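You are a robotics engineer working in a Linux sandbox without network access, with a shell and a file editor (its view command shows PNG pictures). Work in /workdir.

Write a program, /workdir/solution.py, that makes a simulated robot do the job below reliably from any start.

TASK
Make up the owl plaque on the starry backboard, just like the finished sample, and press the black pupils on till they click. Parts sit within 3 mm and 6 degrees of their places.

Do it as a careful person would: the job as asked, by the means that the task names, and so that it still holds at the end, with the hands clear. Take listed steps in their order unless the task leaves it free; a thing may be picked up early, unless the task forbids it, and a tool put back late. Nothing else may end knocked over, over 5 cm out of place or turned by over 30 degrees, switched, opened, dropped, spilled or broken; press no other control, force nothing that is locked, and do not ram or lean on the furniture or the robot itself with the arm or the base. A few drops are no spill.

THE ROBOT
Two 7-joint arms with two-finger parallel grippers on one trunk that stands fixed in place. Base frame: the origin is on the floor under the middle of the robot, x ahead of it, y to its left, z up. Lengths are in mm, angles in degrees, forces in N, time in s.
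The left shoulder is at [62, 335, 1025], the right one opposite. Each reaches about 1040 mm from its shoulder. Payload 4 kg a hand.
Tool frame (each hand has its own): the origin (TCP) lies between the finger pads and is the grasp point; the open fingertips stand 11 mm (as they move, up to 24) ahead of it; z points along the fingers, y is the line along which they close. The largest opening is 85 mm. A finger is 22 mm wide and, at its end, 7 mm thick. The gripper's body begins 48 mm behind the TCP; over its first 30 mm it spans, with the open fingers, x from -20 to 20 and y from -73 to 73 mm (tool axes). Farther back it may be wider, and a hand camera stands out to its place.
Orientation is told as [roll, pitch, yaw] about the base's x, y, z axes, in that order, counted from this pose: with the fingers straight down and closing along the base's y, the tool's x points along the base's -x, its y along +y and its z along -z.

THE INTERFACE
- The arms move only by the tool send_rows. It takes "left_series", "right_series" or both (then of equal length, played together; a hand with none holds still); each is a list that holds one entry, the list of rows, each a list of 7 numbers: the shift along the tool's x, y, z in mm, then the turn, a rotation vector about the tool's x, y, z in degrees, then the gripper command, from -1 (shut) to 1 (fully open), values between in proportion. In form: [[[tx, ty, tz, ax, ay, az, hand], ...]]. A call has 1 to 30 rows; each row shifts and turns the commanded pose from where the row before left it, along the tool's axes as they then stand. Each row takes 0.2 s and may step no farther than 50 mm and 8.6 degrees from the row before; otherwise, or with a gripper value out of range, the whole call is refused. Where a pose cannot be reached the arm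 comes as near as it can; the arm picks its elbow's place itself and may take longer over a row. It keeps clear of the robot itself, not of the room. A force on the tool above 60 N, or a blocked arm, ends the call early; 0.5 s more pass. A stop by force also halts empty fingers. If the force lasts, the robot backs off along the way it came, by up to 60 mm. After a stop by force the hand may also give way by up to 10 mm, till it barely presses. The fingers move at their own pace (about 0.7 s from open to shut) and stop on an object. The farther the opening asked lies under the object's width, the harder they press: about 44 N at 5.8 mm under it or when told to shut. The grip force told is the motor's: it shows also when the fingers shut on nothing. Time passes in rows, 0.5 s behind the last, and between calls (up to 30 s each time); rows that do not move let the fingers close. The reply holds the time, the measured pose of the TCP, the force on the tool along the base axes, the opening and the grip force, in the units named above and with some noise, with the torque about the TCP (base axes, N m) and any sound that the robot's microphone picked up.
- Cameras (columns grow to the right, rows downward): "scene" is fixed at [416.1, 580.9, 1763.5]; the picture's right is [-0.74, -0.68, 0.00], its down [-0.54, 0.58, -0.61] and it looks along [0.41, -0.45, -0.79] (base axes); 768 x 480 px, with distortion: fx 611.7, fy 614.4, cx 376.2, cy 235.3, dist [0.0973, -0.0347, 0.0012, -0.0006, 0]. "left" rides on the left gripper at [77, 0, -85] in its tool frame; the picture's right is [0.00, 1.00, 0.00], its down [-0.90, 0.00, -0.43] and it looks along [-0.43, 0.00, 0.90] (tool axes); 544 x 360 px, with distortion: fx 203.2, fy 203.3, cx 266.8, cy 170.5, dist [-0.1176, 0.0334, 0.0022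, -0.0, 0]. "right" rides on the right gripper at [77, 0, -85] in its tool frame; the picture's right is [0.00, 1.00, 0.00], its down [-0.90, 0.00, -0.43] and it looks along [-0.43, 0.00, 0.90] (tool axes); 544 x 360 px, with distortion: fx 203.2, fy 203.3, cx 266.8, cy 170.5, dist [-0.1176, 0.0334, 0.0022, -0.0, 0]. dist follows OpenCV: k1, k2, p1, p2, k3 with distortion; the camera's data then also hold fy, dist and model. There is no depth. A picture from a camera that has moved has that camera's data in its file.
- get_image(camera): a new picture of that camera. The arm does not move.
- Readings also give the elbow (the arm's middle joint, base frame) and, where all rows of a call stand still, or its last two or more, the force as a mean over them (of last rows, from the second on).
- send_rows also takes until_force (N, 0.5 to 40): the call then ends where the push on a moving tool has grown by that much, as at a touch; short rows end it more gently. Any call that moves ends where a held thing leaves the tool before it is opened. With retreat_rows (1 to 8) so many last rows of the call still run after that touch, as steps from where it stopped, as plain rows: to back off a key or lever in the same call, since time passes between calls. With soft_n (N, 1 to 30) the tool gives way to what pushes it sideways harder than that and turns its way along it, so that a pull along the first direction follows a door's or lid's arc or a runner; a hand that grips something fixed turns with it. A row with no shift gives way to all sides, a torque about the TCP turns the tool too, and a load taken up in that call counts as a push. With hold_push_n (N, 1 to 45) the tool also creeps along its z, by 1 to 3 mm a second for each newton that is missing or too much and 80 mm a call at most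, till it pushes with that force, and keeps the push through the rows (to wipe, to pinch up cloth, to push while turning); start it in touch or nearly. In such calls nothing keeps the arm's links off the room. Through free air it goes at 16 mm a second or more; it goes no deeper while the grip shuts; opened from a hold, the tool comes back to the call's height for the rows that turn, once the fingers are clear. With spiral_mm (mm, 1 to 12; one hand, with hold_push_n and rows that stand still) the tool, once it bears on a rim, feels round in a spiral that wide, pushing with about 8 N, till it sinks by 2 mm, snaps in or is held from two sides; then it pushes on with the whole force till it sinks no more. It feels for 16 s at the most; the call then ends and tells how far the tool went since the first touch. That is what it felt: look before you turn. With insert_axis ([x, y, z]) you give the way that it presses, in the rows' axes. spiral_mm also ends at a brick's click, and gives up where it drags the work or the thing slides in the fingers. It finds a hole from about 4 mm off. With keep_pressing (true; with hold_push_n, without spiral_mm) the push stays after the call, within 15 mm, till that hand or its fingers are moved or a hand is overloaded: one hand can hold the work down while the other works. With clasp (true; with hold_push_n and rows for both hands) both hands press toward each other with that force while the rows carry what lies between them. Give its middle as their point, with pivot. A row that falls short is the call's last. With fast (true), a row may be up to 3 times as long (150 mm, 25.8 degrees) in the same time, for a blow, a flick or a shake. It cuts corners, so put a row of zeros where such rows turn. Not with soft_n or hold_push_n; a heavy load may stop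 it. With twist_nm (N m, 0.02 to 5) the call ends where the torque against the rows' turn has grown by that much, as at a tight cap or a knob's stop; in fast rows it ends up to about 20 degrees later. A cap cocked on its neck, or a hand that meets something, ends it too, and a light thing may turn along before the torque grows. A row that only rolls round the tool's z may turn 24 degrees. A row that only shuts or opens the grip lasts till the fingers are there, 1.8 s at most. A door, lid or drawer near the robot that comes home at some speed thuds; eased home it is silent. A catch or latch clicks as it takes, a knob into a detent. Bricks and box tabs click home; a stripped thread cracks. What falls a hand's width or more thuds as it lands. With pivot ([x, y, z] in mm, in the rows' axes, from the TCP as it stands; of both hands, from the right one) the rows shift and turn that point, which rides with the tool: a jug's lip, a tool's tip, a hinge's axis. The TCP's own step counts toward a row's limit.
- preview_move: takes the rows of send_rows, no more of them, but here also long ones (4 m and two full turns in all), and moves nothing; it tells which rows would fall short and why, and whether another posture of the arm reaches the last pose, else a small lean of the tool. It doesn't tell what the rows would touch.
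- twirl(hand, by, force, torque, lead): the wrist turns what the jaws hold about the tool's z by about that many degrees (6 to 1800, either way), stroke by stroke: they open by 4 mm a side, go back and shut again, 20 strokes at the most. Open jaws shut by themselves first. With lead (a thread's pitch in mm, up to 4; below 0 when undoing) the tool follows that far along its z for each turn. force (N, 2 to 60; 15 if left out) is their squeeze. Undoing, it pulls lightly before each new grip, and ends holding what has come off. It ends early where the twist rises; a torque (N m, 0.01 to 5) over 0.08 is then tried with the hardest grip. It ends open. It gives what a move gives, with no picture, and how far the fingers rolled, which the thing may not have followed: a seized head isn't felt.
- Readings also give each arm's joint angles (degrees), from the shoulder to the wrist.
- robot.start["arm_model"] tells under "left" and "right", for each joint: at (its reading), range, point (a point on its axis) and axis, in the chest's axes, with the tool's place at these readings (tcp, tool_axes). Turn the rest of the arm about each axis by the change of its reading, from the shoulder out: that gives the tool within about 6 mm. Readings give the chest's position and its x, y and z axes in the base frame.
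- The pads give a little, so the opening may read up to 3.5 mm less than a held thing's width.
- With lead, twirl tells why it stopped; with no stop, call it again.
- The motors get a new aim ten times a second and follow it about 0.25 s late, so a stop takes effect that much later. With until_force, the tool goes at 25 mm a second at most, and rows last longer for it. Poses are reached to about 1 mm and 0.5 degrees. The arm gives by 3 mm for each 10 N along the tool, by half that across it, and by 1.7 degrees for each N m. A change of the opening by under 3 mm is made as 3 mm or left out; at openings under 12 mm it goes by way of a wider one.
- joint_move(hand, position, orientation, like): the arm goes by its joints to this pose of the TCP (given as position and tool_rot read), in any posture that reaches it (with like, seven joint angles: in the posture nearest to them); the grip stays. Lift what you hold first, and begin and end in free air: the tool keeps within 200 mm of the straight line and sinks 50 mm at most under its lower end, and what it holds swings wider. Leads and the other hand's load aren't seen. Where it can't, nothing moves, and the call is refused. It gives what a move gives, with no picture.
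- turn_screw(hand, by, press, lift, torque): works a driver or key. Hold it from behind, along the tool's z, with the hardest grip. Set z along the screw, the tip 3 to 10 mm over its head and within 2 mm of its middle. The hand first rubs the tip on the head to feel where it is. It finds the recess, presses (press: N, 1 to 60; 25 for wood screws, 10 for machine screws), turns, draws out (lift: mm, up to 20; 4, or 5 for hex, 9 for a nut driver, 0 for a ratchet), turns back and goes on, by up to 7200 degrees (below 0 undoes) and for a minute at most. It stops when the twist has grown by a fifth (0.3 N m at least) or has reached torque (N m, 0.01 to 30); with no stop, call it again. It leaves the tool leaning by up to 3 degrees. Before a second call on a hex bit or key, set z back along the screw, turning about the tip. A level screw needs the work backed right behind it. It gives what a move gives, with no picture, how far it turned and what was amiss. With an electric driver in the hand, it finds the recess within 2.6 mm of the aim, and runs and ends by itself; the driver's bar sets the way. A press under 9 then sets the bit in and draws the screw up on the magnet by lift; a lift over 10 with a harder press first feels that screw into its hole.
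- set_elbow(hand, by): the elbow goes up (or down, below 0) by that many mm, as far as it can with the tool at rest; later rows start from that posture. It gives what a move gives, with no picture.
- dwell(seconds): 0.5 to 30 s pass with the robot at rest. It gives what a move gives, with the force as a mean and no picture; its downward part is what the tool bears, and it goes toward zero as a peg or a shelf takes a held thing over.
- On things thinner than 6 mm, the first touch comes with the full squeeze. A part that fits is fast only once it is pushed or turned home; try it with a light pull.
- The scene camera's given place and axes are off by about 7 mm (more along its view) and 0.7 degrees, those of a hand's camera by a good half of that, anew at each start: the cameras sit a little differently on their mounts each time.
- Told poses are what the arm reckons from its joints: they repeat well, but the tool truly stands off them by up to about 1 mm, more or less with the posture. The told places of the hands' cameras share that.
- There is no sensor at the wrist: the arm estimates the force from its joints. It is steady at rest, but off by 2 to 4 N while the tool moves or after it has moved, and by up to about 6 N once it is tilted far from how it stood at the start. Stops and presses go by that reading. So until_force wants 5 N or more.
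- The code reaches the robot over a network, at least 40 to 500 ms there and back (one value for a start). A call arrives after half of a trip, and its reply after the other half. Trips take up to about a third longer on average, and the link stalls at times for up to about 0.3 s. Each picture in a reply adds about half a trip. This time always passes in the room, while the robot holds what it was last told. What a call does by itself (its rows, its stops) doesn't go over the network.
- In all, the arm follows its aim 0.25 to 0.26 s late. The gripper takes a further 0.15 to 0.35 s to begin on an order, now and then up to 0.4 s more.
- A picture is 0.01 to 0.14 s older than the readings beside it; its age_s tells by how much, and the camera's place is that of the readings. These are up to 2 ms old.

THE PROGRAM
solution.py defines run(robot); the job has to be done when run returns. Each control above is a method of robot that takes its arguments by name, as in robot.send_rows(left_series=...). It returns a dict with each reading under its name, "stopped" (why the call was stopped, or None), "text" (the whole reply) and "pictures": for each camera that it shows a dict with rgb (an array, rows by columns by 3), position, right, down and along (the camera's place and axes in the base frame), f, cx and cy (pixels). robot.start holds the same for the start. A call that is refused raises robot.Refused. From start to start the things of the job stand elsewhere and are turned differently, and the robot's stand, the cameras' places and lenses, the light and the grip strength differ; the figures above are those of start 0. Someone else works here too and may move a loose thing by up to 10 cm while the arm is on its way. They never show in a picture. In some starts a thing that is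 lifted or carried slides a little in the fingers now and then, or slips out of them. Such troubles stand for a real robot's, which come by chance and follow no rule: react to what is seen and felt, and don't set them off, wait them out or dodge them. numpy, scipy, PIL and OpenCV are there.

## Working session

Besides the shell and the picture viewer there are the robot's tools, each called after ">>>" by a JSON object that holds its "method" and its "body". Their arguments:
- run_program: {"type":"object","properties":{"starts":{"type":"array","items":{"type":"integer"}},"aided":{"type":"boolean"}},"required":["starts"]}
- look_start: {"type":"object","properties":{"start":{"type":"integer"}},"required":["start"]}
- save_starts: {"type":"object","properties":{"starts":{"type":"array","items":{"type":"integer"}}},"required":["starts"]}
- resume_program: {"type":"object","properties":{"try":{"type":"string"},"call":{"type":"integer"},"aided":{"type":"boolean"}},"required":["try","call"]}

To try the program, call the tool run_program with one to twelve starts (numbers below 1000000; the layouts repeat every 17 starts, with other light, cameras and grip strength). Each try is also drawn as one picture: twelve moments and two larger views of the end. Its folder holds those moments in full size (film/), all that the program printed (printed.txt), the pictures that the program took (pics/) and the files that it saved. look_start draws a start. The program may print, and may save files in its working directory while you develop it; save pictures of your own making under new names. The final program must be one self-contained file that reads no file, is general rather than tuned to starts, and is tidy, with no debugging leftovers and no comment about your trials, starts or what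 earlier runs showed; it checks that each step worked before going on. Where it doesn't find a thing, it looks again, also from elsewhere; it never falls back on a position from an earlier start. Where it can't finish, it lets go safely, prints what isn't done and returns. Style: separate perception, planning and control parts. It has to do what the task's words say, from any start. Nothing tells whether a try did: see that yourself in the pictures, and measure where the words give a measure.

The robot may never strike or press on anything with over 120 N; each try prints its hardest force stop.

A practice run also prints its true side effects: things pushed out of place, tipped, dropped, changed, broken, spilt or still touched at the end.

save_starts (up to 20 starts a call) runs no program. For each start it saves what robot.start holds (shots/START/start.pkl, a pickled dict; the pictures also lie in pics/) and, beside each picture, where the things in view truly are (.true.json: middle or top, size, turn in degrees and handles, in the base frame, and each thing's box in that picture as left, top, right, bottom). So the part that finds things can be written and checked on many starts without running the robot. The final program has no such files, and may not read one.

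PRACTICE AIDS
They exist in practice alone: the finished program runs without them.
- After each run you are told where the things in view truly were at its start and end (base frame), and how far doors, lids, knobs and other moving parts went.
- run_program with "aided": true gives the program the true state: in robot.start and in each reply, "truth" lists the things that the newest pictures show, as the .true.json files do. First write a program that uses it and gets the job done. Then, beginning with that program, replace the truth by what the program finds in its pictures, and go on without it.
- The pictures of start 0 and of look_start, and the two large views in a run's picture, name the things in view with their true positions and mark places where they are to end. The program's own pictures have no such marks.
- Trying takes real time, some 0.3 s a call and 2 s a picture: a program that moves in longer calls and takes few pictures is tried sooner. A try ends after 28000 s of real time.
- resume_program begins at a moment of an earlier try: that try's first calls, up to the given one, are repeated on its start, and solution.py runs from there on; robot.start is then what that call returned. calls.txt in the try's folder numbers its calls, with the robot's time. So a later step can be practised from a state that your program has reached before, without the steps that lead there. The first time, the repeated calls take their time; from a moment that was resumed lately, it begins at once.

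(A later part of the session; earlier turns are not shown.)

>>> {"method": "run_program", "body": {"starts": [300,301,302,303,304,305,306,307,308,309,233,45], "aided": true}}

```text
start 300: the program ran to its end; ended at 562 s after 320 calls; force stops 0; side effects: none; picture: runs/027_start300/film.png
truly, at the start (base frame, mm): starry backboard middle [592.0, -82.0, 777.0], turned -92.0 degrees; wooden branch middle [532.0, 218.0, 764.0], turned 92.0 degrees; wooden owl body middle [619.0, 205.0, 764.0], turned 30.0 degrees; wooden owl head middle [651.0, -249.0, 770.0], turned -179.0 degrees; wooden owl wing middle [456.0, 3.0, 764.0], turned 176.0 degrees; wooden owl wing middle [505.0, -224.0, 764.0], turned 139.0 degrees; wooden owl feet middle [557.0, -314.0, 764.0], turned -5.0 degrees; wooden heart middle [539.0, 107.0, 764.0], turned 73.0 degrees; wooden owl beak middle [588.0, -475.0, 764.0], turned -22.0 degrees; wooden eye disc middle [646.0, 66.0, 764.0], turned -25.0 degrees; wooden eye disc middle [527.0, -418.0, 764.0], turned -61.0 degrees; pupil button middle [688.0, 328.0, 766.0], turned -155.0 degrees; pupil button middle [629.0, -404.0, 766.0], turned -139.0 degrees; finished owl sample middle [776.0, -516.0, 856.0], turned -123.0 degrees
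truly, at the end (base frame, mm): starry backboard middle [593.0, -84.0, 777.0], turned -91.0 degrees; wooden branch middle [512.0, -82.0, 773.0], turned 89.0 degrees; wooden owl body middle [564.0, -83.0, 773.0], turned 90.0 degrees; wooden owl head middle [642.0, -85.0, 779.0], turned -91.0 degrees; wooden owl wing middle [566.0, -36.0, 773.0], turned -98.0 degrees; wooden owl wing middle [564.0, -131.0, 773.0], turned -84.0 degrees; wooden owl feet middle [512.0, -81.0, 782.0], turned -91.0 degrees; wooden heart middle [564.0, -83.0, 782.0], turned -91.0 degrees; wooden owl beak middle [616.0, -84.0, 782.0], turned -90.0 degrees; wooden eye disc middle [640.0, -62.0, 782.0], turned -27.0 degrees; wooden eye disc middle [640.0, -107.0, 782.0], turned -69.0 degrees; pupil button middle [640.0, -107.0, 794.0], turned 171.0 degrees; pupil button middle [641.0, -63.0, 794.0], turned -114.0 degrees
Setback: the wing slipped out of the fingers.
Setback: the grip on the eye disc is 0 mm wide.
The owl plaque is complete.
cpu 44 s, sim 562 s, 83 pictures

start 301: the program ran to its end; ended at 506 s after 263 calls; force stops 0; side effects: none; picture: runs/027_start301/film.png
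truly, at the start (base frame, mm): starry backboard middle [667.0, 135.0, 777.0], turned -91.0 degrees; wooden branch middle [692.0, 438.0, 764.0], turned 175.0 degrees; wooden owl body middle [658.0, 340.0, 764.0], turned 166.0 degrees; wooden owl head middle [685.0, -45.0, 770.0], turned -1.0 degrees; wooden owl wing middle [587.0, 518.0, 764.0], turned -39.0 degrees; wooden owl wing middle [514.0, 77.0, 764.0], turned -8.0 degrees; wooden owl feet middle [553.0, -268.0, 764.0], turned 99.0 degrees; wooden heart middle [583.0, 428.0, 764.0], turned -79.0 degrees; wooden owl beak middle [528.0, -157.0, 764.0], turned 29.0 degrees; wooden eye disc middle [697.0, 509.0, 764.0], turned -178.0 degrees; wooden eye disc middle [541.0, -49.0, 764.0], turned 156.0 degrees; pupil button middle [560.0, 310.0, 766.0], turned 119.0 degrees; pupil button middle [645.0, -177.0, 766.0], turned 86.0 degrees; weighing bowl middle [835.0, -120.0, 783.0], turned -90.0 degrees; finished owl sample middle [845.0, -301.0, 856.0], turned -88.0 degrees
truly, at the end (base frame, mm): starry backboard middle [662.0, 136.0, 777.0], turned -91.0 degrees; wooden branch middle [580.0, 138.0, 773.0], turned 89.0 degrees; wooden owl body middle [632.0, 137.0, 773.0], turned 89.0 degrees; wooden owl head middle [710.0, 136.0, 779.0], turned -91.0 degrees; wooden owl wing middle [634.0, 183.0, 773.0], turned -99.0 degrees; wooden owl wing middle [633.0, 90.0, 773.0], turned -82.0 degrees; wooden owl feet middle [581.0, 137.0, 782.0], turned 90.0 degrees; wooden heart middle [632.0, 137.0, 782.0], turned -90.0 degrees; wooden owl beak middle [684.0, 136.0, 782.0], turned -91.0 degrees; wooden eye disc middle [708.0, 114.0, 782.0], turned 96.0 degrees; wooden eye disc middle [709.0, 157.0, 782.0],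 turned -145.0 degrees; pupil button middle [709.0, 158.0, 794.0], turned 83.0 degrees; pupil button middle [709.0, 114.0, 794.0], turned 84.0 degrees
The owl plaque is complete.
cpu 37 s, sim 506 s, 73 pictures

start 302: the program ran to its end; ended at 732 s after 366 calls; force stops 0; side effects: none; picture: runs/027_start302/film.png
truly, at the start (base frame, mm): starry backboard middle [540.0, 30.0, 777.0], turned 176.0 degrees; wooden branch middle [640.0, 449.0, 764.0], turned -6.0 degrees; wooden owl body middle [576.0, 279.0, 764.0], turned -3.0 degrees; wooden owl head middle [563.0, -189.0, 770.0], turned -82.0 degrees; wooden owl wing middle [699.0, 67.0, 764.0], turned 53.0 degrees; wooden owl wing middle [674.0, -269.0, 764.0], turned -168.0 degrees; wooden owl feet middle [702.0, -98.0, 764.0], turned -57.0 degrees; wooden heart middle [734.0, -14.0, 764.0], turned 94.0 degrees; wooden owl beak middle [474.0, -164.0, 764.0], turned 172.0 degrees; wooden eye disc middle [512.0, 372.0, 764.0], turned 54.0 degrees; wooden eye disc middle [593.0, -300.0, 764.0], turned -169.0 degrees; pupil button middle [540.0, 446.0, 766.0], turned -22.0 degrees; pupil button middle [481.0, -308.0, 766.0], turned -163.0 degrees; bag of carded green buttons middle [792.0, 235.0, 765.0], turned -76.0 degrees; cream gift card middle [785.0, 90.0, 760.0], turned -76.0 degrees; bag of carded blue buttons middle [805.0, 375.0, 765.0], turned -95.0 degrees
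truly, at the end (base frame, mm): starry backboard middle [542.0, 25.0, 777.0], turned 175.0 degrees; wooden branch middle [549.0, 105.0, 773.0], turned -5.0 degrees; wooden owl body middle [544.0, 54.0, 773.0], turned -5.0 degrees; wooden owl head middle [538.0, -23.0, 779.0], turned 175.0 degrees; wooden owl wing middle [591.0, 48.0, 773.0], turned 167.0 degrees; wooden owl wing middle [497.0, 57.0, 773.0], turned -177.0 degrees; wooden owl feet middle [549.0, 106.0, 782.0], turned -5.0 degrees; wooden heart middle [544.0, 54.0, 782.0], turned 175.0 degrees; wooden owl beak middle [540.0, 3.0, 782.0], turned 176.0 degrees; wooden eye disc middle [560.0, -24.0, 782.0], turned 19.0 degrees; wooden eye disc middle [516.0, -19.0, 782.0], turned -132.0 degrees; pupil button middle [559.0, -24.0, 794.0], turned -66.0 degrees; pupil button middle [516.0, -20.0, 794.0], turned -118.0 degrees
Setback: the right pupil cannot be seated with this grip.
The owl plaque is complete.
cpu 39 s, sim 732 s, 81 pictures

start 303: the program ran to its end; ended at 517 s after 291 calls; force stops 0; side effects: none; picture: runs/027_start303/film.png
truly, at the start (base frame, mm): starry backboard middle [600.0, -70.0, 777.0], turned -90.0 degrees; wooden branch middle [642.0, 342.0, 764.0], turned 140.0 degrees; wooden owl body middle [514.0, 357.0, 764.0], turned 141.0 degrees; wooden owl head middle [602.0, -491.0, 770.0], turned 0.0 degrees; wooden owl wing middle [570.0, 154.0, 764.0], turned -117.0 degrees; wooden owl wing middle [655.0, -213.0, 764.0], turned -7.0 degrees; wooden owl feet middle [580.0, -309.0, 764.0], turned 23.0 degrees; wooden heart middle [540.0, 72.0, 764.0], turned -35.0 degrees; wooden owl beak middle [659.0, -375.0, 764.0], turned -75.0 degrees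; wooden eye disc middle [663.0, 246.0, 764.0], turned 44.0 degrees; wooden eye disc middle [575.0, -231.0, 764.0], turned -32.0 degrees; pupil button middle [599.0, 45.0, 766.0], turned 128.0 degrees; pupil button middle [538.0, -370.0, 766.0], turned 120.0 degrees; bag of carded green buttons middle [792.0, 135.0, 765.0], turned -76.0 degrees; cream gift card middle [785.0, -10.0, 760.0], turned -76.0 degrees; finished owl sample middle [787.0, -527.0, 856.0], turned -98.0 degrees
truly, at the end (base frame, mm): starry backboard middle [601.0, -68.0, 777.0], turned -90.0 degrees; wooden branch middle [519.0, -68.0, 773.0], turned 91.0 degrees; wooden owl body middle [572.0, -68.0, 773.0], turned 90.0 degrees; wooden owl head middle [650.0, -67.0, 779.0], turned -90.0 degrees; wooden owl wing middle [572.0, -20.0, 773.0], turned -98.0 degrees; wooden owl wing middle [573.0, -114.0, 773.0], turned -82.0 degrees; wooden owl feet middle [520.0, -68.0, 782.0], turned 90.0 degrees; wooden heart middle [572.0, -67.0, 782.0], turned -90.0 degrees; wooden owl beak middle [624.0, -67.0, 782.0], turned -90.0 degrees; wooden eye disc middle [647.0, -89.0, 782.0], turned -16.0 degrees; wooden eye disc middle [648.0, -45.0, 782.0], turned -18.0 degrees; pupil button middle [648.0, -45.0, 794.0], turned 123.0 degrees; pupil button middle [648.0, -89.0, 794.0], turned 146.0 degrees
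The owl plaque is complete.
cpu 39 s, sim 517 s, 75 pictures

start 304: the program ran to its end; ended at 635 s after 287 calls; force stops 0; side effects: none; picture: runs/027_start304/film.png
truly, at the start (base frame, mm): starry backboard middle [653.0, 33.0, 777.0], turned -93.0 degrees; wooden branch middle [672.0, 305.0, 764.0], turned 66.0 degrees; wooden owl body middle [716.0, 181.0, 764.0], turned -96.0 degrees; wooden owl head middle [740.0, -171.0, 770.0], turned -39.0 degrees; wooden owl wing middle [598.0, 185.0, 764.0], turned -142.0 degrees; wooden owl wing middle [673.0, -313.0, 764.0], turned -134.0 degrees; wooden owl feet middle [803.0, -68.0, 764.0], turned 88.0 degrees; wooden heart middle [765.0, 320.0, 764.0], turned -71.0 degrees; wooden owl beak middle [766.0, -263.0, 764.0], turned -16.0 degrees; wooden eye disc middle [697.0, 427.0, 764.0], turned 171.0 degrees; wooden eye disc middle [634.0, -135.0, 764.0], turned -80.0 degrees; pupil button middle [619.0, 413.0, 766.0], turned -86.0 degrees; pupil button middle [629.0, -245.0, 766.0], turned 125.0 degrees; bag of carded green buttons middle [892.0, 235.0, 765.0], turned -76.0 degrees
truly, at the end (base frame, mm): starry backboard middle [653.0, 37.0, 777.0], turned -94.0 degrees; wooden branch middle [572.0, 43.0, 773.0], turned -93.0 degrees; wooden owl body middle [624.0, 39.0, 773.0], turned -94.0 degrees; wooden owl head middle [702.0, 34.0, 779.0], turned -94.0 degrees; wooden owl wing middle [628.0, 86.0, 773.0], turned -102.0 degrees; wooden owl wing middle [622.0, -9.0, 773.0], turned -86.0 degrees; wooden owl feet middle [572.0, 42.0, 782.0], turned 86.0 degrees; wooden heart middle [624.0, 39.0, 782.0], turned -93.0 degrees; wooden owl beak middle [676.0, 36.0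, 782.0], turned -93.0 degrees; wooden eye disc middle [701.0, 56.0, 782.0], turned 171.0 degrees; wooden eye disc middle [699.0, 12.0, 782.0], turned -96.0 degrees; pupil button middle [701.0, 55.0, 794.0], turned -52.0 degrees; pupil button middle [698.0, 12.0, 794.0], turned 105.0 degrees
The owl plaque is complete.
cpu 35 s, sim 634 s, 73 pictures

start 305: the program ran to its end; ended at 641 s after 336 calls; force stops 0; side effects: none; picture: runs/027_start305/film.png
truly, at the start (base frame, mm): starry backboard middle [600.0, 80.0, 777.0], turned -90.0 degrees; wooden branch middle [687.0, 436.0, 764.0], turned -92.0 degrees; wooden owl body middle [647.0, 224.0, 764.0], turned -72.0 degrees; wooden owl head middle [654.0, -104.0, 770.0], turned 109.0 degrees; wooden owl wing middle [644.0, 324.0, 764.0], turned 111.0 degrees; wooden owl wing middle [544.0, -152.0, 764.0], turned -48.0 degrees; wooden owl feet middle [582.0, -253.0, 764.0], turned 163.0 degrees; wooden heart middle [456.0, 310.0, 764.0], turned -35.0 degrees; wooden owl beak middle [526.0, -35.0, 764.0], turned 170.0 degrees; wooden eye disc middle [556.0, 226.0, 764.0], turned 90.0 degrees; wooden eye disc middle [462.0, 130.0, 764.0], turned 18.0 degrees; pupil button middle [526.0, 498.0, 766.0], turned 22.0 degrees; pupil button middle [623.0, -206.0, 766.0], turned 80.0 degrees; finished owl sample middle [776.0, -350.0, 856.0], turned -117.0 degrees; weighing bowl middle [785.0, -170.0, 783.0], turned -90.0 degrees
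truly, at the end (base frame, mm): starry backboard middle [602.0, 85.0, 777.0], turned -90.0 degrees; wooden branch middle [522.0, 85.0, 773.0], turned 91.0 degrees; wooden owl body middle [574.0, 85.0, 773.0], turned -90.0 degrees; wooden owl head middle [650.0, 86.0, 779.0], turned -90.0 degrees; wooden owl wing middle [575.0, 39.0, 773.0], turned -82.0 degrees; wooden owl wing middle [574.0, 133.0, 773.0], turned -98.0 degrees; wooden owl feet middle [521.0, 84.0, 782.0], turned 90.0 degrees; wooden heart middle [573.0, 85.0, 782.0], turned -90.0 degrees; wooden owl beak middle [624.0, 86.0, 782.0], turned -90.0 degrees; wooden eye disc middle [649.0, 108.0, 782.0], turned 113.0 degrees; wooden eye disc middle [650.0, 64.0, 782.0], turned -11.0 degrees; pupil button middle [649.0, 107.0, 794.0], turned -8.0 degrees; pupil button middle [649.0, 63.0, 794.0], turned 60.0 degrees
The owl plaque is complete.
cpu 43 s, sim 641 s, 80 pictures

start 306: the program ran to its end; ended at 617 s after 308 calls; force stops 0; side effects: none; picture: runs/027_start306/film.png
truly, at the start (base frame, mm): starry backboard middle [755.0, -91.0, 777.0], turned -89.0 degrees; wooden branch middle [750.0, 210.0, 764.0], turned 169.0 degrees; wooden owl body middle [795.0, 51.0, 764.0], turned -165.0 degrees; wooden owl head middle [749.0, -255.0, 770.0], turned -164.0 degrees; wooden owl wing middle [705.0, 49.0, 764.0], turned 17.0 degrees; wooden owl wing middle [642.0, -259.0, 764.0], turned 46.0 degrees; wooden owl feet middle [755.0, -364.0, 764.0], turned 110.0 degrees; wooden heart middle [685.0, 133.0, 764.0], turned 151.0 degrees; wooden owl beak middle [623.0, -332.0, 764.0], turned 172.0 degrees; wooden eye disc middle [747.0, 332.0, 764.0], turned -26.0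 degrees; wooden eye disc middle [703.0, -449.0, 764.0], turned 162.0 degrees; pupil button middle [763.0, 270.0, 766.0], turned 98.0 degrees; pupil button middle [632.0, -379.0, 766.0], turned 88.0 degrees
truly, at the end (base frame, mm): starry backboard middle [756.0, -91.0, 777.0], turned -89.0 degrees; wooden branch middle [675.0, -92.0, 773.0], turned 91.0 degrees; wooden owl body middle [728.0, -91.0, 773.0], turned -89.0 degrees; wooden owl head middle [805.0, -90.0, 779.0], turned -89.0 degrees; wooden owl wing middle [729.0, -139.0, 773.0], turned -81.0 degrees; wooden owl wing middle [728.0, -45.0, 773.0], turned -97.0 degrees; wooden owl feet middle [676.0, -92.0, 782.0], turned 91.0 degrees; wooden heart middle [727.0, -92.0, 782.0], turned -89.0 degrees; wooden owl beak middle [779.0, -91.0, 782.0], turned -90.0 degrees; wooden eye disc middle [803.0, -111.0, 782.0], turned -20.0 degrees; wooden eye disc middle [803.0, -68.0, 782.0], turned 147.0 degrees; pupil button middle [804.0, -112.0, 794.0], turned 39.0 degrees; pupil button middle [803.0, -68.0, 794.0], turned 174.0 degrees
Setback: the heart slipped out of the fingers.
The owl plaque is complete.
cpu 37 s, sim 617 s, 78 pictures

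start 307: the program ran to its end; ended at 517 s after 292 calls; force stops 0; side effects: none; picture: runs/027_start307/film.png
truly, at the start (base frame, mm): starry backboard middle [692.0, 33.0, 777.0], turned -90.0 degrees; wooden branch middle [745.0, 317.0, 764.0], turned 50.0 degrees; wooden owl body middle [588.0, 372.0, 764.0], turned 35.0 degrees; wooden owl head middle [696.0, -218.0, 770.0], turned -88.0 degrees; wooden owl wing middle [568.0, 183.0, 764.0], turned 1.0 degrees; wooden owl wing middle [639.0, -122.0, 764.0], turned -109.0 degrees; wooden owl feet middle [746.0, -349.0, 764.0], turned -174.0 degrees; wooden heart middle [741.0, 184.0, 764.0], turned -65.0 degrees; wooden owl beak middle [716.0, -102.0, 764.0], turned 48.0 degrees; wooden eye disc middle [611.0, 272.0, 764.0], turned -112.0 degrees; wooden eye disc middle [604.0, -310.0, 764.0], turned -69.0 degrees; pupil button middle [709.0, 439.0, 766.0], turned -52.0 degrees; pupil button middle [838.0, -308.0, 766.0], turned -129.0 degrees
truly, at the end (base frame, mm): starry backboard middle [692.0, 39.0, 777.0], turned -90.0 degrees; wooden branch middle [611.0, 39.0, 773.0], turned -90.0 degrees; wooden owl body middle [664.0, 39.0, 773.0], turned 90.0 degrees; wooden owl head middle [741.0, 39.0, 779.0], turned -90.0 degrees; wooden owl wing middle [665.0, 86.0, 773.0], turned -98.0 degrees; wooden owl wing middle [664.0, -8.0, 773.0], turned -82.0 degrees; wooden owl feet middle [611.0, 39.0, 782.0], turned -90.0 degrees; wooden heart middle [663.0, 40.0, 782.0], turned -90.0 degrees; wooden owl beak middle [715.0, 38.0, 782.0], turned -88.0 degrees; wooden eye disc middle [739.0, 61.0, 782.0], turned -38.0 degrees; wooden eye disc middle [740.0, 17.0, 782.0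], turned -82.0 degrees; pupil button middle [740.0, 61.0, 794.0], turned -74.0 degrees; pupil button middle [739.0, 17.0, 794.0], turned -102.0 degrees
The owl plaque is complete.
cpu 35 s, sim 517 s, 73 pictures

start 308: the program ran to its end; ended at 612 s after 350 calls; force stops 0; side effects: none; picture: runs/027_start308/film.png
truly, at the start (base frame, mm): starry backboard middle [516.0, -22.0, 777.0], turned -89.0 degrees; wooden branch middle [579.0, 277.0, 764.0], turned 3.0 degrees; wooden owl body middle [567.0, 198.0, 764.0], turned 87.0 degrees; wooden owl head middle [555.0, -181.0, 770.0], turned 97.0 degrees; wooden owl wing middle [506.0, 108.0, 764.0], turned 95.0 degrees; wooden owl wing middle [465.0, -262.0, 764.0], turned -19.0 degrees; wooden owl feet middle [482.0, -463.0, 764.0], turned -129.0 degrees; wooden heart middle [462.0, 360.0, 764.0], turned 44.0 degrees; wooden owl beak middle [457.0, -164.0, 764.0], turned 155.0 degrees; wooden eye disc middle [611.0, 388.0, 764.0], turned -144.0 degrees; wooden eye disc middle [579.0, -385.0, 764.0], turned 159.0 degrees; pupil button middle [476.0, 253.0, 766.0], turned -24.0 degrees; pupil button middle [641.0, -253.0, 766.0], turned -139.0 degrees; bag of carded green buttons middle [742.0, 185.0, 765.0], turned -76.0 degrees; cream gift card middle [735.0, 40.0, 760.0], turned -76.0 degrees; bag of carded blue buttons middle [755.0, 325.0, 765.0], turned -95.0 degrees
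truly, at the end (base frame, mm): starry backboard middle [516.0, -22.0, 777.0], turned -88.0 degrees; wooden branch middle [435.0, -25.0, 773.0], turned -88.0 degrees; wooden owl body middle [487.0, -23.0, 773.0], turned 91.0 degrees; wooden owl head middle [565.0, -20.0, 779.0], turned -88.0 degrees; wooden owl wing middle [486.0, 24.0, 773.0], turned -96.0 degrees; wooden owl wing middle [489.0, -70.0, 773.0], turned -80.0 degrees; wooden owl feet middle [435.0, -24.0, 782.0], turned -88.0 degrees; wooden heart middle [486.0, -24.0, 782.0], turned -89.0 degrees; wooden owl beak middle [539.0, -22.0, 782.0], turned -88.0 degrees; wooden eye disc middle [562.0, 1.0, 782.0], turned -129.0 degrees; wooden eye disc middle [563.0, -42.0, 782.0], turned -96.0 degrees; pupil button middle [562.0, 1.0, 794.0], turned -37.0 degrees; pupil button middle [563.0, -43.0, 794.0], turned 118.0 degrees; finished owl sample middle [735.0, -463.0, 856.0], turned -110.0 degrees
The owl plaque is complete.
cpu 39 s, sim 612 s, 77 pictures

start 309: the program did not end by itself; ended at 117 s after 58 calls; force stops 0; side effects: none; picture: runs/027_start309/film.png
truly, at the start (base frame, mm): starry backboard middle [566.0, -49.0, 777.0], turned 90.0 degrees; wooden branch middle [574.0, 201.0, 764.0], turned 36.0 degrees; wooden owl body middle [569.0, 85.0, 764.0], turned -176.0 degrees; wooden owl head middle [553.0, -236.0, 770.0], turned -18.0 degrees; wooden owl wing middle [444.0, 234.0, 764.0], turned 93.0 degrees; wooden owl wing middle [442.0, -171.0, 764.0], turned 67.0 degrees; wooden owl feet middle [437.0, -239.0, 764.0], turned 5.0 degrees; wooden heart middle [582.0, 348.0, 764.0], turned 142.0 degrees; wooden owl beak middle [465.0, -298.0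, 764.0], turned -167.0 degrees; wooden eye disc middle [437.0, 90.0, 764.0], turned 74.0 degrees; wooden eye disc middle [516.0, -364.0, 764.0], turned 37.0 degrees; pupil button middle [648.0, 392.0, 766.0], turned 172.0 degrees; pupil button middle [585.0, -435.0, 766.0], turned -82.0 degrees; finished owl sample middle [725.0, -466.0, 856.0], turned -107.0 degrees; cream gift card middle [735.0, 40.0, 760.0], turned -76.0 degrees; bag of carded green buttons middle [742.0, 185.0, 765.0], turned -76.0 degrees
truly, at the end (base frame, mm): starry backboard middle [566.0, -49.0, 777.0], turned 90.0 degrees; wooden branch middle [574.0, 201.0, 764.0], turned 36.0 degrees; wooden owl body middle [569.0, 85.0, 764.0], turned -176.0 degrees; wooden owl head middle [578.0, -296.0, 770.0], turned -21.0 degrees; wooden owl wing middle [444.0, 234.0, 764.0], turned 93.0 degrees; wooden owl wing middle [442.0, -171.0, 764.0], turned 67.0 degrees; wooden owl feet middle [437.0, -239.0, 764.0], turned 5.0 degrees; wooden heart middle [582.0, 348.0, 764.0], turned 142.0 degrees; wooden owl beak middle [465.0, -298.0, 764.0], turned -167.0 degrees; wooden eye disc middle [437.0, 90.0, 764.0], turned 74.0 degrees; wooden eye disc middle [516.0, -364.0, 764.0], turned 37.0 degrees; pupil button middle [648.0, 392.0, 766.0], turned 172.0 degrees; pupil button middle [585.0, -435.0, 766.0], turned -82.0 degrees; blue gift card middle [755.0, -105.0, 760.0], turned -99.0 degrees; cream gift card middle [735.0, 40.0, 760.0], turned -76.0 degrees; weighing bowl middle [735.0, -270.0, 783.0], turned -90.0 degrees

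start 233: the program ran to its end; ended at 535 s after 307 calls; force stops 0; side effects: none; picture: runs/027_start233/film.png
truly, at the start (base frame, mm): starry backboard middle [667.0, 135.0, 777.0], turned -91.0 degrees; wooden branch middle [692.0, 438.0, 764.0], turned 175.0 degrees; wooden owl body middle [658.0, 340.0, 764.0], turned 166.0 degrees; wooden owl head middle [685.0, -45.0, 770.0], turned -1.0 degrees; wooden owl wing middle [587.0, 518.0, 764.0], turned -39.0 degrees; wooden owl wing middle [514.0, 77.0, 764.0], turned -8.0 degrees; wooden owl feet middle [553.0, -268.0, 764.0], turned 99.0 degrees; wooden heart middle [583.0, 428.0, 764.0], turned -79.0 degrees; wooden owl beak middle [528.0, -157.0, 764.0], turned 29.0 degrees; wooden eye disc middle [697.0, 509.0, 764.0], turned -178.0 degrees; wooden eye disc middle [541.0, -49.0, 764.0], turned 156.0 degrees; pupil button middle [560.0, 310.0, 766.0], turned 119.0 degrees; pupil button middle [645.0, -177.0, 766.0], turned 86.0 degrees
truly, at the end (base frame, mm): starry backboard middle [673.0, 139.0, 777.0], turned -92.0 degrees; wooden branch middle [593.0, 143.0, 773.0], turned 88.0 degrees; wooden owl body middle [645.0, 141.0, 773.0], turned 89.0 degrees; wooden owl head middle [722.0, 139.0, 779.0], turned -92.0 degrees; wooden owl wing middle [647.0, 187.0, 773.0], turned -100.0 degrees; wooden owl wing middle [644.0, 94.0, 773.0], turned -84.0 degrees; wooden owl feet middle [593.0, 143.0, 782.0], turned -92.0 degrees; wooden heart middle [645.0, 141.0, 782.0], turned -92.0 degrees; wooden owl beak middle [697.0, 139.0, 782.0], turned -91.0 degrees; wooden eye disc middle [720.0, 116.0, 782.0], turned 96.0 degrees; wooden eye disc middle [721.0, 160.0, 782.0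], turned -144.0 degrees; pupil button middle [721.0, 160.0, 794.0], turned 94.0 degrees; pupil button middle [720.0, 116.0, 794.0], turned 118.0 degrees
Setback: the wing is not where it was seen.
The owl plaque is complete.
cpu 40 s, sim 535 s, 80 pictures

start 45: the program ran to its end; ended at 534 s after 297 calls; force stops 0; side effects: none; picture: runs/027_start45/film.png
truly, at the start (base frame, mm): starry backboard middle [592.0, -82.0, 777.0], turned -92.0 degrees; wooden branch middle [532.0, 218.0, 764.0], turned 92.0 degrees; wooden owl body middle [619.0, 205.0, 764.0], turned 30.0 degrees; wooden owl head middle [651.0, -249.0, 770.0], turned -179.0 degrees; wooden owl wing middle [456.0, 3.0, 764.0], turned 176.0 degrees; wooden owl wing middle [505.0, -224.0, 764.0], turned 139.0 degrees; wooden owl feet middle [557.0, -314.0, 764.0], turned -5.0 degrees; wooden heart middle [539.0, 107.0, 764.0], turned 73.0 degrees; wooden owl beak middle [588.0, -475.0, 764.0], turned -22.0 degrees; wooden eye disc middle [646.0, 66.0, 764.0], turned -25.0 degrees; wooden eye disc middle [527.0, -418.0, 764.0], turned -61.0 degrees; pupil button middle [688.0, 328.0, 766.0], turned -155.0 degrees; pupil button middle [629.0, -404.0, 766.0], turned -139.0 degrees; bag of carded green buttons middle [792.0, 135.0, 765.0], turned -76.0 degrees; cream gift card middle [785.0, -10.0, 760.0], turned -76.0 degrees; bag of carded blue buttons middle [805.0, 275.0, 765.0], turned -95.0 degrees
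truly, at the end (base frame, mm): starry backboard middle [595.0, -84.0, 777.0], turned -92.0 degrees; wooden branch middle [515.0, -82.0, 773.0], turned 88.0 degrees; wooden owl body middle [567.0, -83.0, 773.0], turned 88.0 degrees; wooden owl head middle [644.0, -86.0, 779.0], turned -92.0 degrees; wooden owl wing middle [570.0, -37.0, 773.0], turned -100.0 degrees; wooden owl wing middle [566.0, -131.0, 773.0], turned -84.0 degrees; wooden owl feet middle [515.0, -81.0, 782.0], turned -92.0 degrees; wooden heart middle [567.0, -83.0, 782.0], turned -92.0 degrees; wooden owl beak middle [619.0, -85.0, 782.0], turned -91.0 degrees; wooden eye disc middle [641.0, -108.0, 782.0], turned 32.0 degrees; wooden eye disc middle [643.0, -64.0, 782.0], turned -18.0 degrees; pupil button middle [642.0, -108.0, 794.0], turned 172.0 degrees; pupil button middle [643.0, -64.0, 794.0], turned -116.0 degrees
The owl plaque is complete.
cpu 36 s, sim 534 s, 74 pictures
```

```bash
cd /workdir; ls -la runs/027_start309 runs/027_start309/pics | head -50; cat runs/027_start309/printed.txt; tail -8 runs/027_start309/calls.txt | cut -c1-300; cat v/t22.txt | cut -c1-70; free -m; df -h /workdir | tail -1
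```

```text
runs/027_start309:
total 1948
drwxr-xr-x  4 agent agent    4096 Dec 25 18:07 .
drwxr-xr-x 92 agent agent    4096 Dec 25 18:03 ..
-rw-r--r--  1 agent agent    1157 Jan  1  1970 calls.txt
drwxr-xr-x  2 agent agent    4096 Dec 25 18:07 film
-rw-r--r--  1 agent agent 1864328 Jan  1  1970 film.png
drwxr-xr-x  2 agent agent    4096 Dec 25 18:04 pics
-rw-r--r--  1 agent agent       0 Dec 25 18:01 printed.txt
-rw-r--r--  1 agent agent  103519 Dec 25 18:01 solution.py

runs/027_start309/pics:
total 7404
drwxr-xr-x 2 agent agent   4096 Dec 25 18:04 .
drwxr-xr-x 4 agent agent   4096 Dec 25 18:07 ..
-rw-r--r-- 1 agent agent    270 Jan  1  1970 000_left.json
-rw-r--r-- 1 agent agent 283037 Jan  1  1970 000_left.png
-rw-r--r-- 1 agent agent    272 Jan  1  1970 000_right.json
-rw-r--r-- 1 agent agent 296572 Jan  1  1970 000_right.png
-rw-r--r-- 1 agent agent    276 Jan  1  1970 000_scene.json
-rw-r--r-- 1 agent agent 607342 Jan  1  1970 000_scene.png
-rw-r--r-- 1 agent agent    270 Jan  1  1970 008_left.json
-rw-r--r-- 1 agent agent 275555 Jan  1  1970 008_left.png
-rw-r--r-- 1 agent agent    272 Jan  1  1970 011_left.json
-rw-r--r-- 1 agent agent 289901 Jan  1  1970 011_left.png
-rw-r--r-- 1 agent agent    273 Jan  1  1970 013_left.json
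-rw-r--r-- 1 agent agent 292975 Jan  1  1970 013_left.png
-rw-r--r-- 1 agent agent    273 Jan  1  1970 016_left.json
-rw-r--r-- 1 agent agent 276110 Jan  1  1970 016_left.png
-rw-r--r-- 1 agent agent    272 Jan  1  1970 018_left.json
-rw-r--r-- 1 agent agent 282454 Jan  1  1970 018_left.png
-rw-r--r-- 1 agent agent    271 Jan  1  1970 020_left.json
-rw-r--r-- 1 agent agent 268510 Jan  1  1970 020_left.png
-rw-r--r-- 1 agent agent    275 Jan  1  1970 025_right.json
-rw-r--r-- 1 agent agent 274688 Jan  1  1970 025_right.png
-rw-r--r-- 1 agent agent    269 Jan  1  1970 027_right.json
-rw-r--r-- 1 agent agent 284140 Jan  1  1970 027_right.png
-rw-r--r-- 1 agent agent    274 Jan  1  1970 029_right.json
-rw-r--r-- 1 agent agent 303552 Jan  1  1970 029_right.png
-rw-r--r-- 1 agent agent    274 Jan  1  1970 032_right.json
-rw-r--r-- 1 agent agent 310306 Jan  1  1970 032_right.png
-rw-r--r-- 1 agent agent    274 Jan  1  1970 035_right.json
-rw-r--r-- 1 agent agent 295918 Jan  1  1970 035_right.png
-rw-r--r-- 1 agent agent    275 Jan  1  1970 037_right.json
-rw-r--r-- 1 agent agent 276700 Jan  1  1970 037_right.png
-rw-r--r-- 1 agent agent    276 Jan  1  1970 040_right.json
-rw-r--r-- 1 agent agent 268164 Jan  1  1970 040_right.png
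-rw-r--r-- 1 agent agent    275 Jan  1  1970 048_right.json
-rw-r--r-- 1 agent agent 280112 Jan  1  1970 048_right.png
-rw-r--r-- 1 agent agent    273 Jan  1  1970 050_right.json
51 104.6 s send_rows
52 104.8 s get_image
53 108.7 s send_rows
54 108.8 s get_image
55 112.7 s send_rows
56 112.8 s get_image
57 116.8 s send_rows
58 116.9 s get_image
survey branch     ssame  0.81 ('025_start111',)
margin branch     ssame  0.77 ('020_start110',)
survey head       ssame  0.89 ('025_start238',)
margin head       ssame  0.57 ('025_start238',)
survey body       ssame  0.90 ('025_start55',)
margin body       ssame  0.62 ('025_start45',)
survey wing       ssame  0.72 ('025_start45',)
margin wing       ssame  0.64 ('025_start45',)
survey feet       ssame  0.84 ('020_start107',)
margin feet       ssame  0.14 ('025_start238',)
survey heart      ssame  0.70 ('020_start107',)
margin heart      ssame  0.61 ('020_start107',)
survey eye disc   ssame  0.80 ('025_start261',)
margin eye disc   ssame  0.66 ('020_start101',)
survey beak       ssame  0.76 ('020_start107',)
margin beak       ssame  0.48 ('025_start55',)
survey pupil      ssame  0.66 ('025_start111',)
margin pupil      ssame  0.56 ('025_start111',)
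survey backboard  ssame  0.86 ('020_start107',)
margin backboard  ssame  0.84 ('025_start29',)
stars             ssame 26.00 ('025_start111', 40)
detect wing       ssame  0.00 ('025_start29', 85)
grip wing         ssame  0.50 ('025_start233', 107)
shift             ssame -0.08 ('025_start45', 568)
board             ssame  0.81 ('025_start102', 177)
bshift            ssame -0.04 ('020_start106', 473)
seated wing       ssame  0.99 ('025_start219', 123)
detect branch     ssame  0.78 ('020_start110', 123)
grip branch       ssame  0.92 ('025_start111', 143)
seated branch     ssame  0.97 ('020_start100', 152)
detect head       ssame  0.00 ('025_start245', 158)
grip head         ssame  0.94 ('020_start107', 182)
seated head       ssame  0.97 ('025_start261', 247)
detect body       ssame  0.93 ('025_start102', 215)
grip body         ssame  0.86 ('025_start245', 219)
seated body       ssame  0.98 ('025_start45', 219)
detect feet       ssame  0.88 ('020_start103', 241)
grip feet         ssame  0.85 ('025_start219', 255)
seated feet       ssame  0.91 ('025_start111', 277)
detect heart      ssame  0.77 ('020_start101', 289)
grip heart        ssame  0.82 ('025_start111', 296)
seated heart      ssame  0.87 ('025_start111', 310)
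detect beak       ssame  0.83 ('025_start111', 343)
grip beak         ssame  0.52 ('020_start105', 320)
seated beak       ssame  0.98 ('025_start219', 365)
detect eye disc   ssame  0.78 ('025_start261', 441)
grip eye disc     ssame  0.64 ('025_start111', 385)
seated eye disc   ssame  0.72 ('020_start107', 432)
detect pupil      ssame  0.82 ('025_start102', 510)
grip pupil        ssame  0.77 ('020_start108', 462)
seated pupil      ssame  0.98 ('020_start105', 458)
               total        used        free      shared  buff/cache   available
Mem:            3984         361        3455          13         402        3623
Swap:              0           0           0
/dev/vda        252G  9.2G   72G  12% /
```

```bash
cd /workdir; ls; cat build.sh; wc -l src/*.py; free -m; ps aux --sort=-%mem | head -5
```

```text
ba1.py
ba2.py
build.sh
col.py
col2.py
col3.py
col4.py
col5.py
dev.py
devdrop.py
devhooks.py
devtail.py
ed.py
exp1.py
exp2.py
exp3.py
exp4.py
final.py
lib0.py
lib1.py
mock.py
off.py
or1.py
or2.py
p1.py
p2.py
p3.py
pics
pu.py
runs
sh1.py
shots
solution.py
src
src_v1
src_v2
src_v3
src_v4
src_v5
start0
t1.py
t10.py
t11.py
t12.py
t13.py
t14.py
t15.py
t16.py
t17.py
t18.py
t19.py
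t2.py
t20.py
t21.py
t22.py
t22s.py
t23.py
t24.py
t25.py
t26.py
t27.py
t28.py
t3.py
t4.py
t5.py
t6.py
t7.py
t8.py
t9.py
v
#!/bin/sh
cd /workdir; cat src/[a-z]_*.py > final.py
if [ "$1" = final ]; then cp final.py solution.py; else { cat final.py; python3 - "$@" <<'P'
import sys
h=open('/workdir/devhooks.py').read()
if len(sys.argv)>1: h+='\n_WHICH=%r\n'%sys.argv[2].split(',')+open('/workdir/devdrop.py').read()
print(open('/workdir/devtail.py').read().replace("exec(open('/workdir/devhooks.py').read())",h))
P
} > solution.py; fi
python3 -c "import solution" && wc -l final.py
  337 src/a_models.py
  523 src/b_perception.py
  527 src/c_planning.py
  187 src/d_control.py
  563 src/e_job.py
 2137 total
               total        used        free      shared  buff/cache   available
Mem:            3984         358        3464          13         396        3626
Swap:              0           0           0
USER       PID %CPU %MEM    VSZ   RSS TTY      STAT START   TIME COMMAND
root         1  0.3  0.3  66224 14080 ?        S<Ll 06:40   2:43 /process_api --firecracker-init --addr 0.0.0.0:2024 --max-ws-buffer-size 32768 --block-local-connections --log-vsock-port 5002 --control-vsock-port 5001 --listen-vsock-port 2024 --tcp-readiness-only --auth-required
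agent     8737  0.0  0.1   7112  4228 ?        R    18:26   0:00 ps aux --sort=-%mem
agent      445  0.0  0.0   6148  3636 ?        Ss   06:40   0:00 bash /dev/fd/3
```

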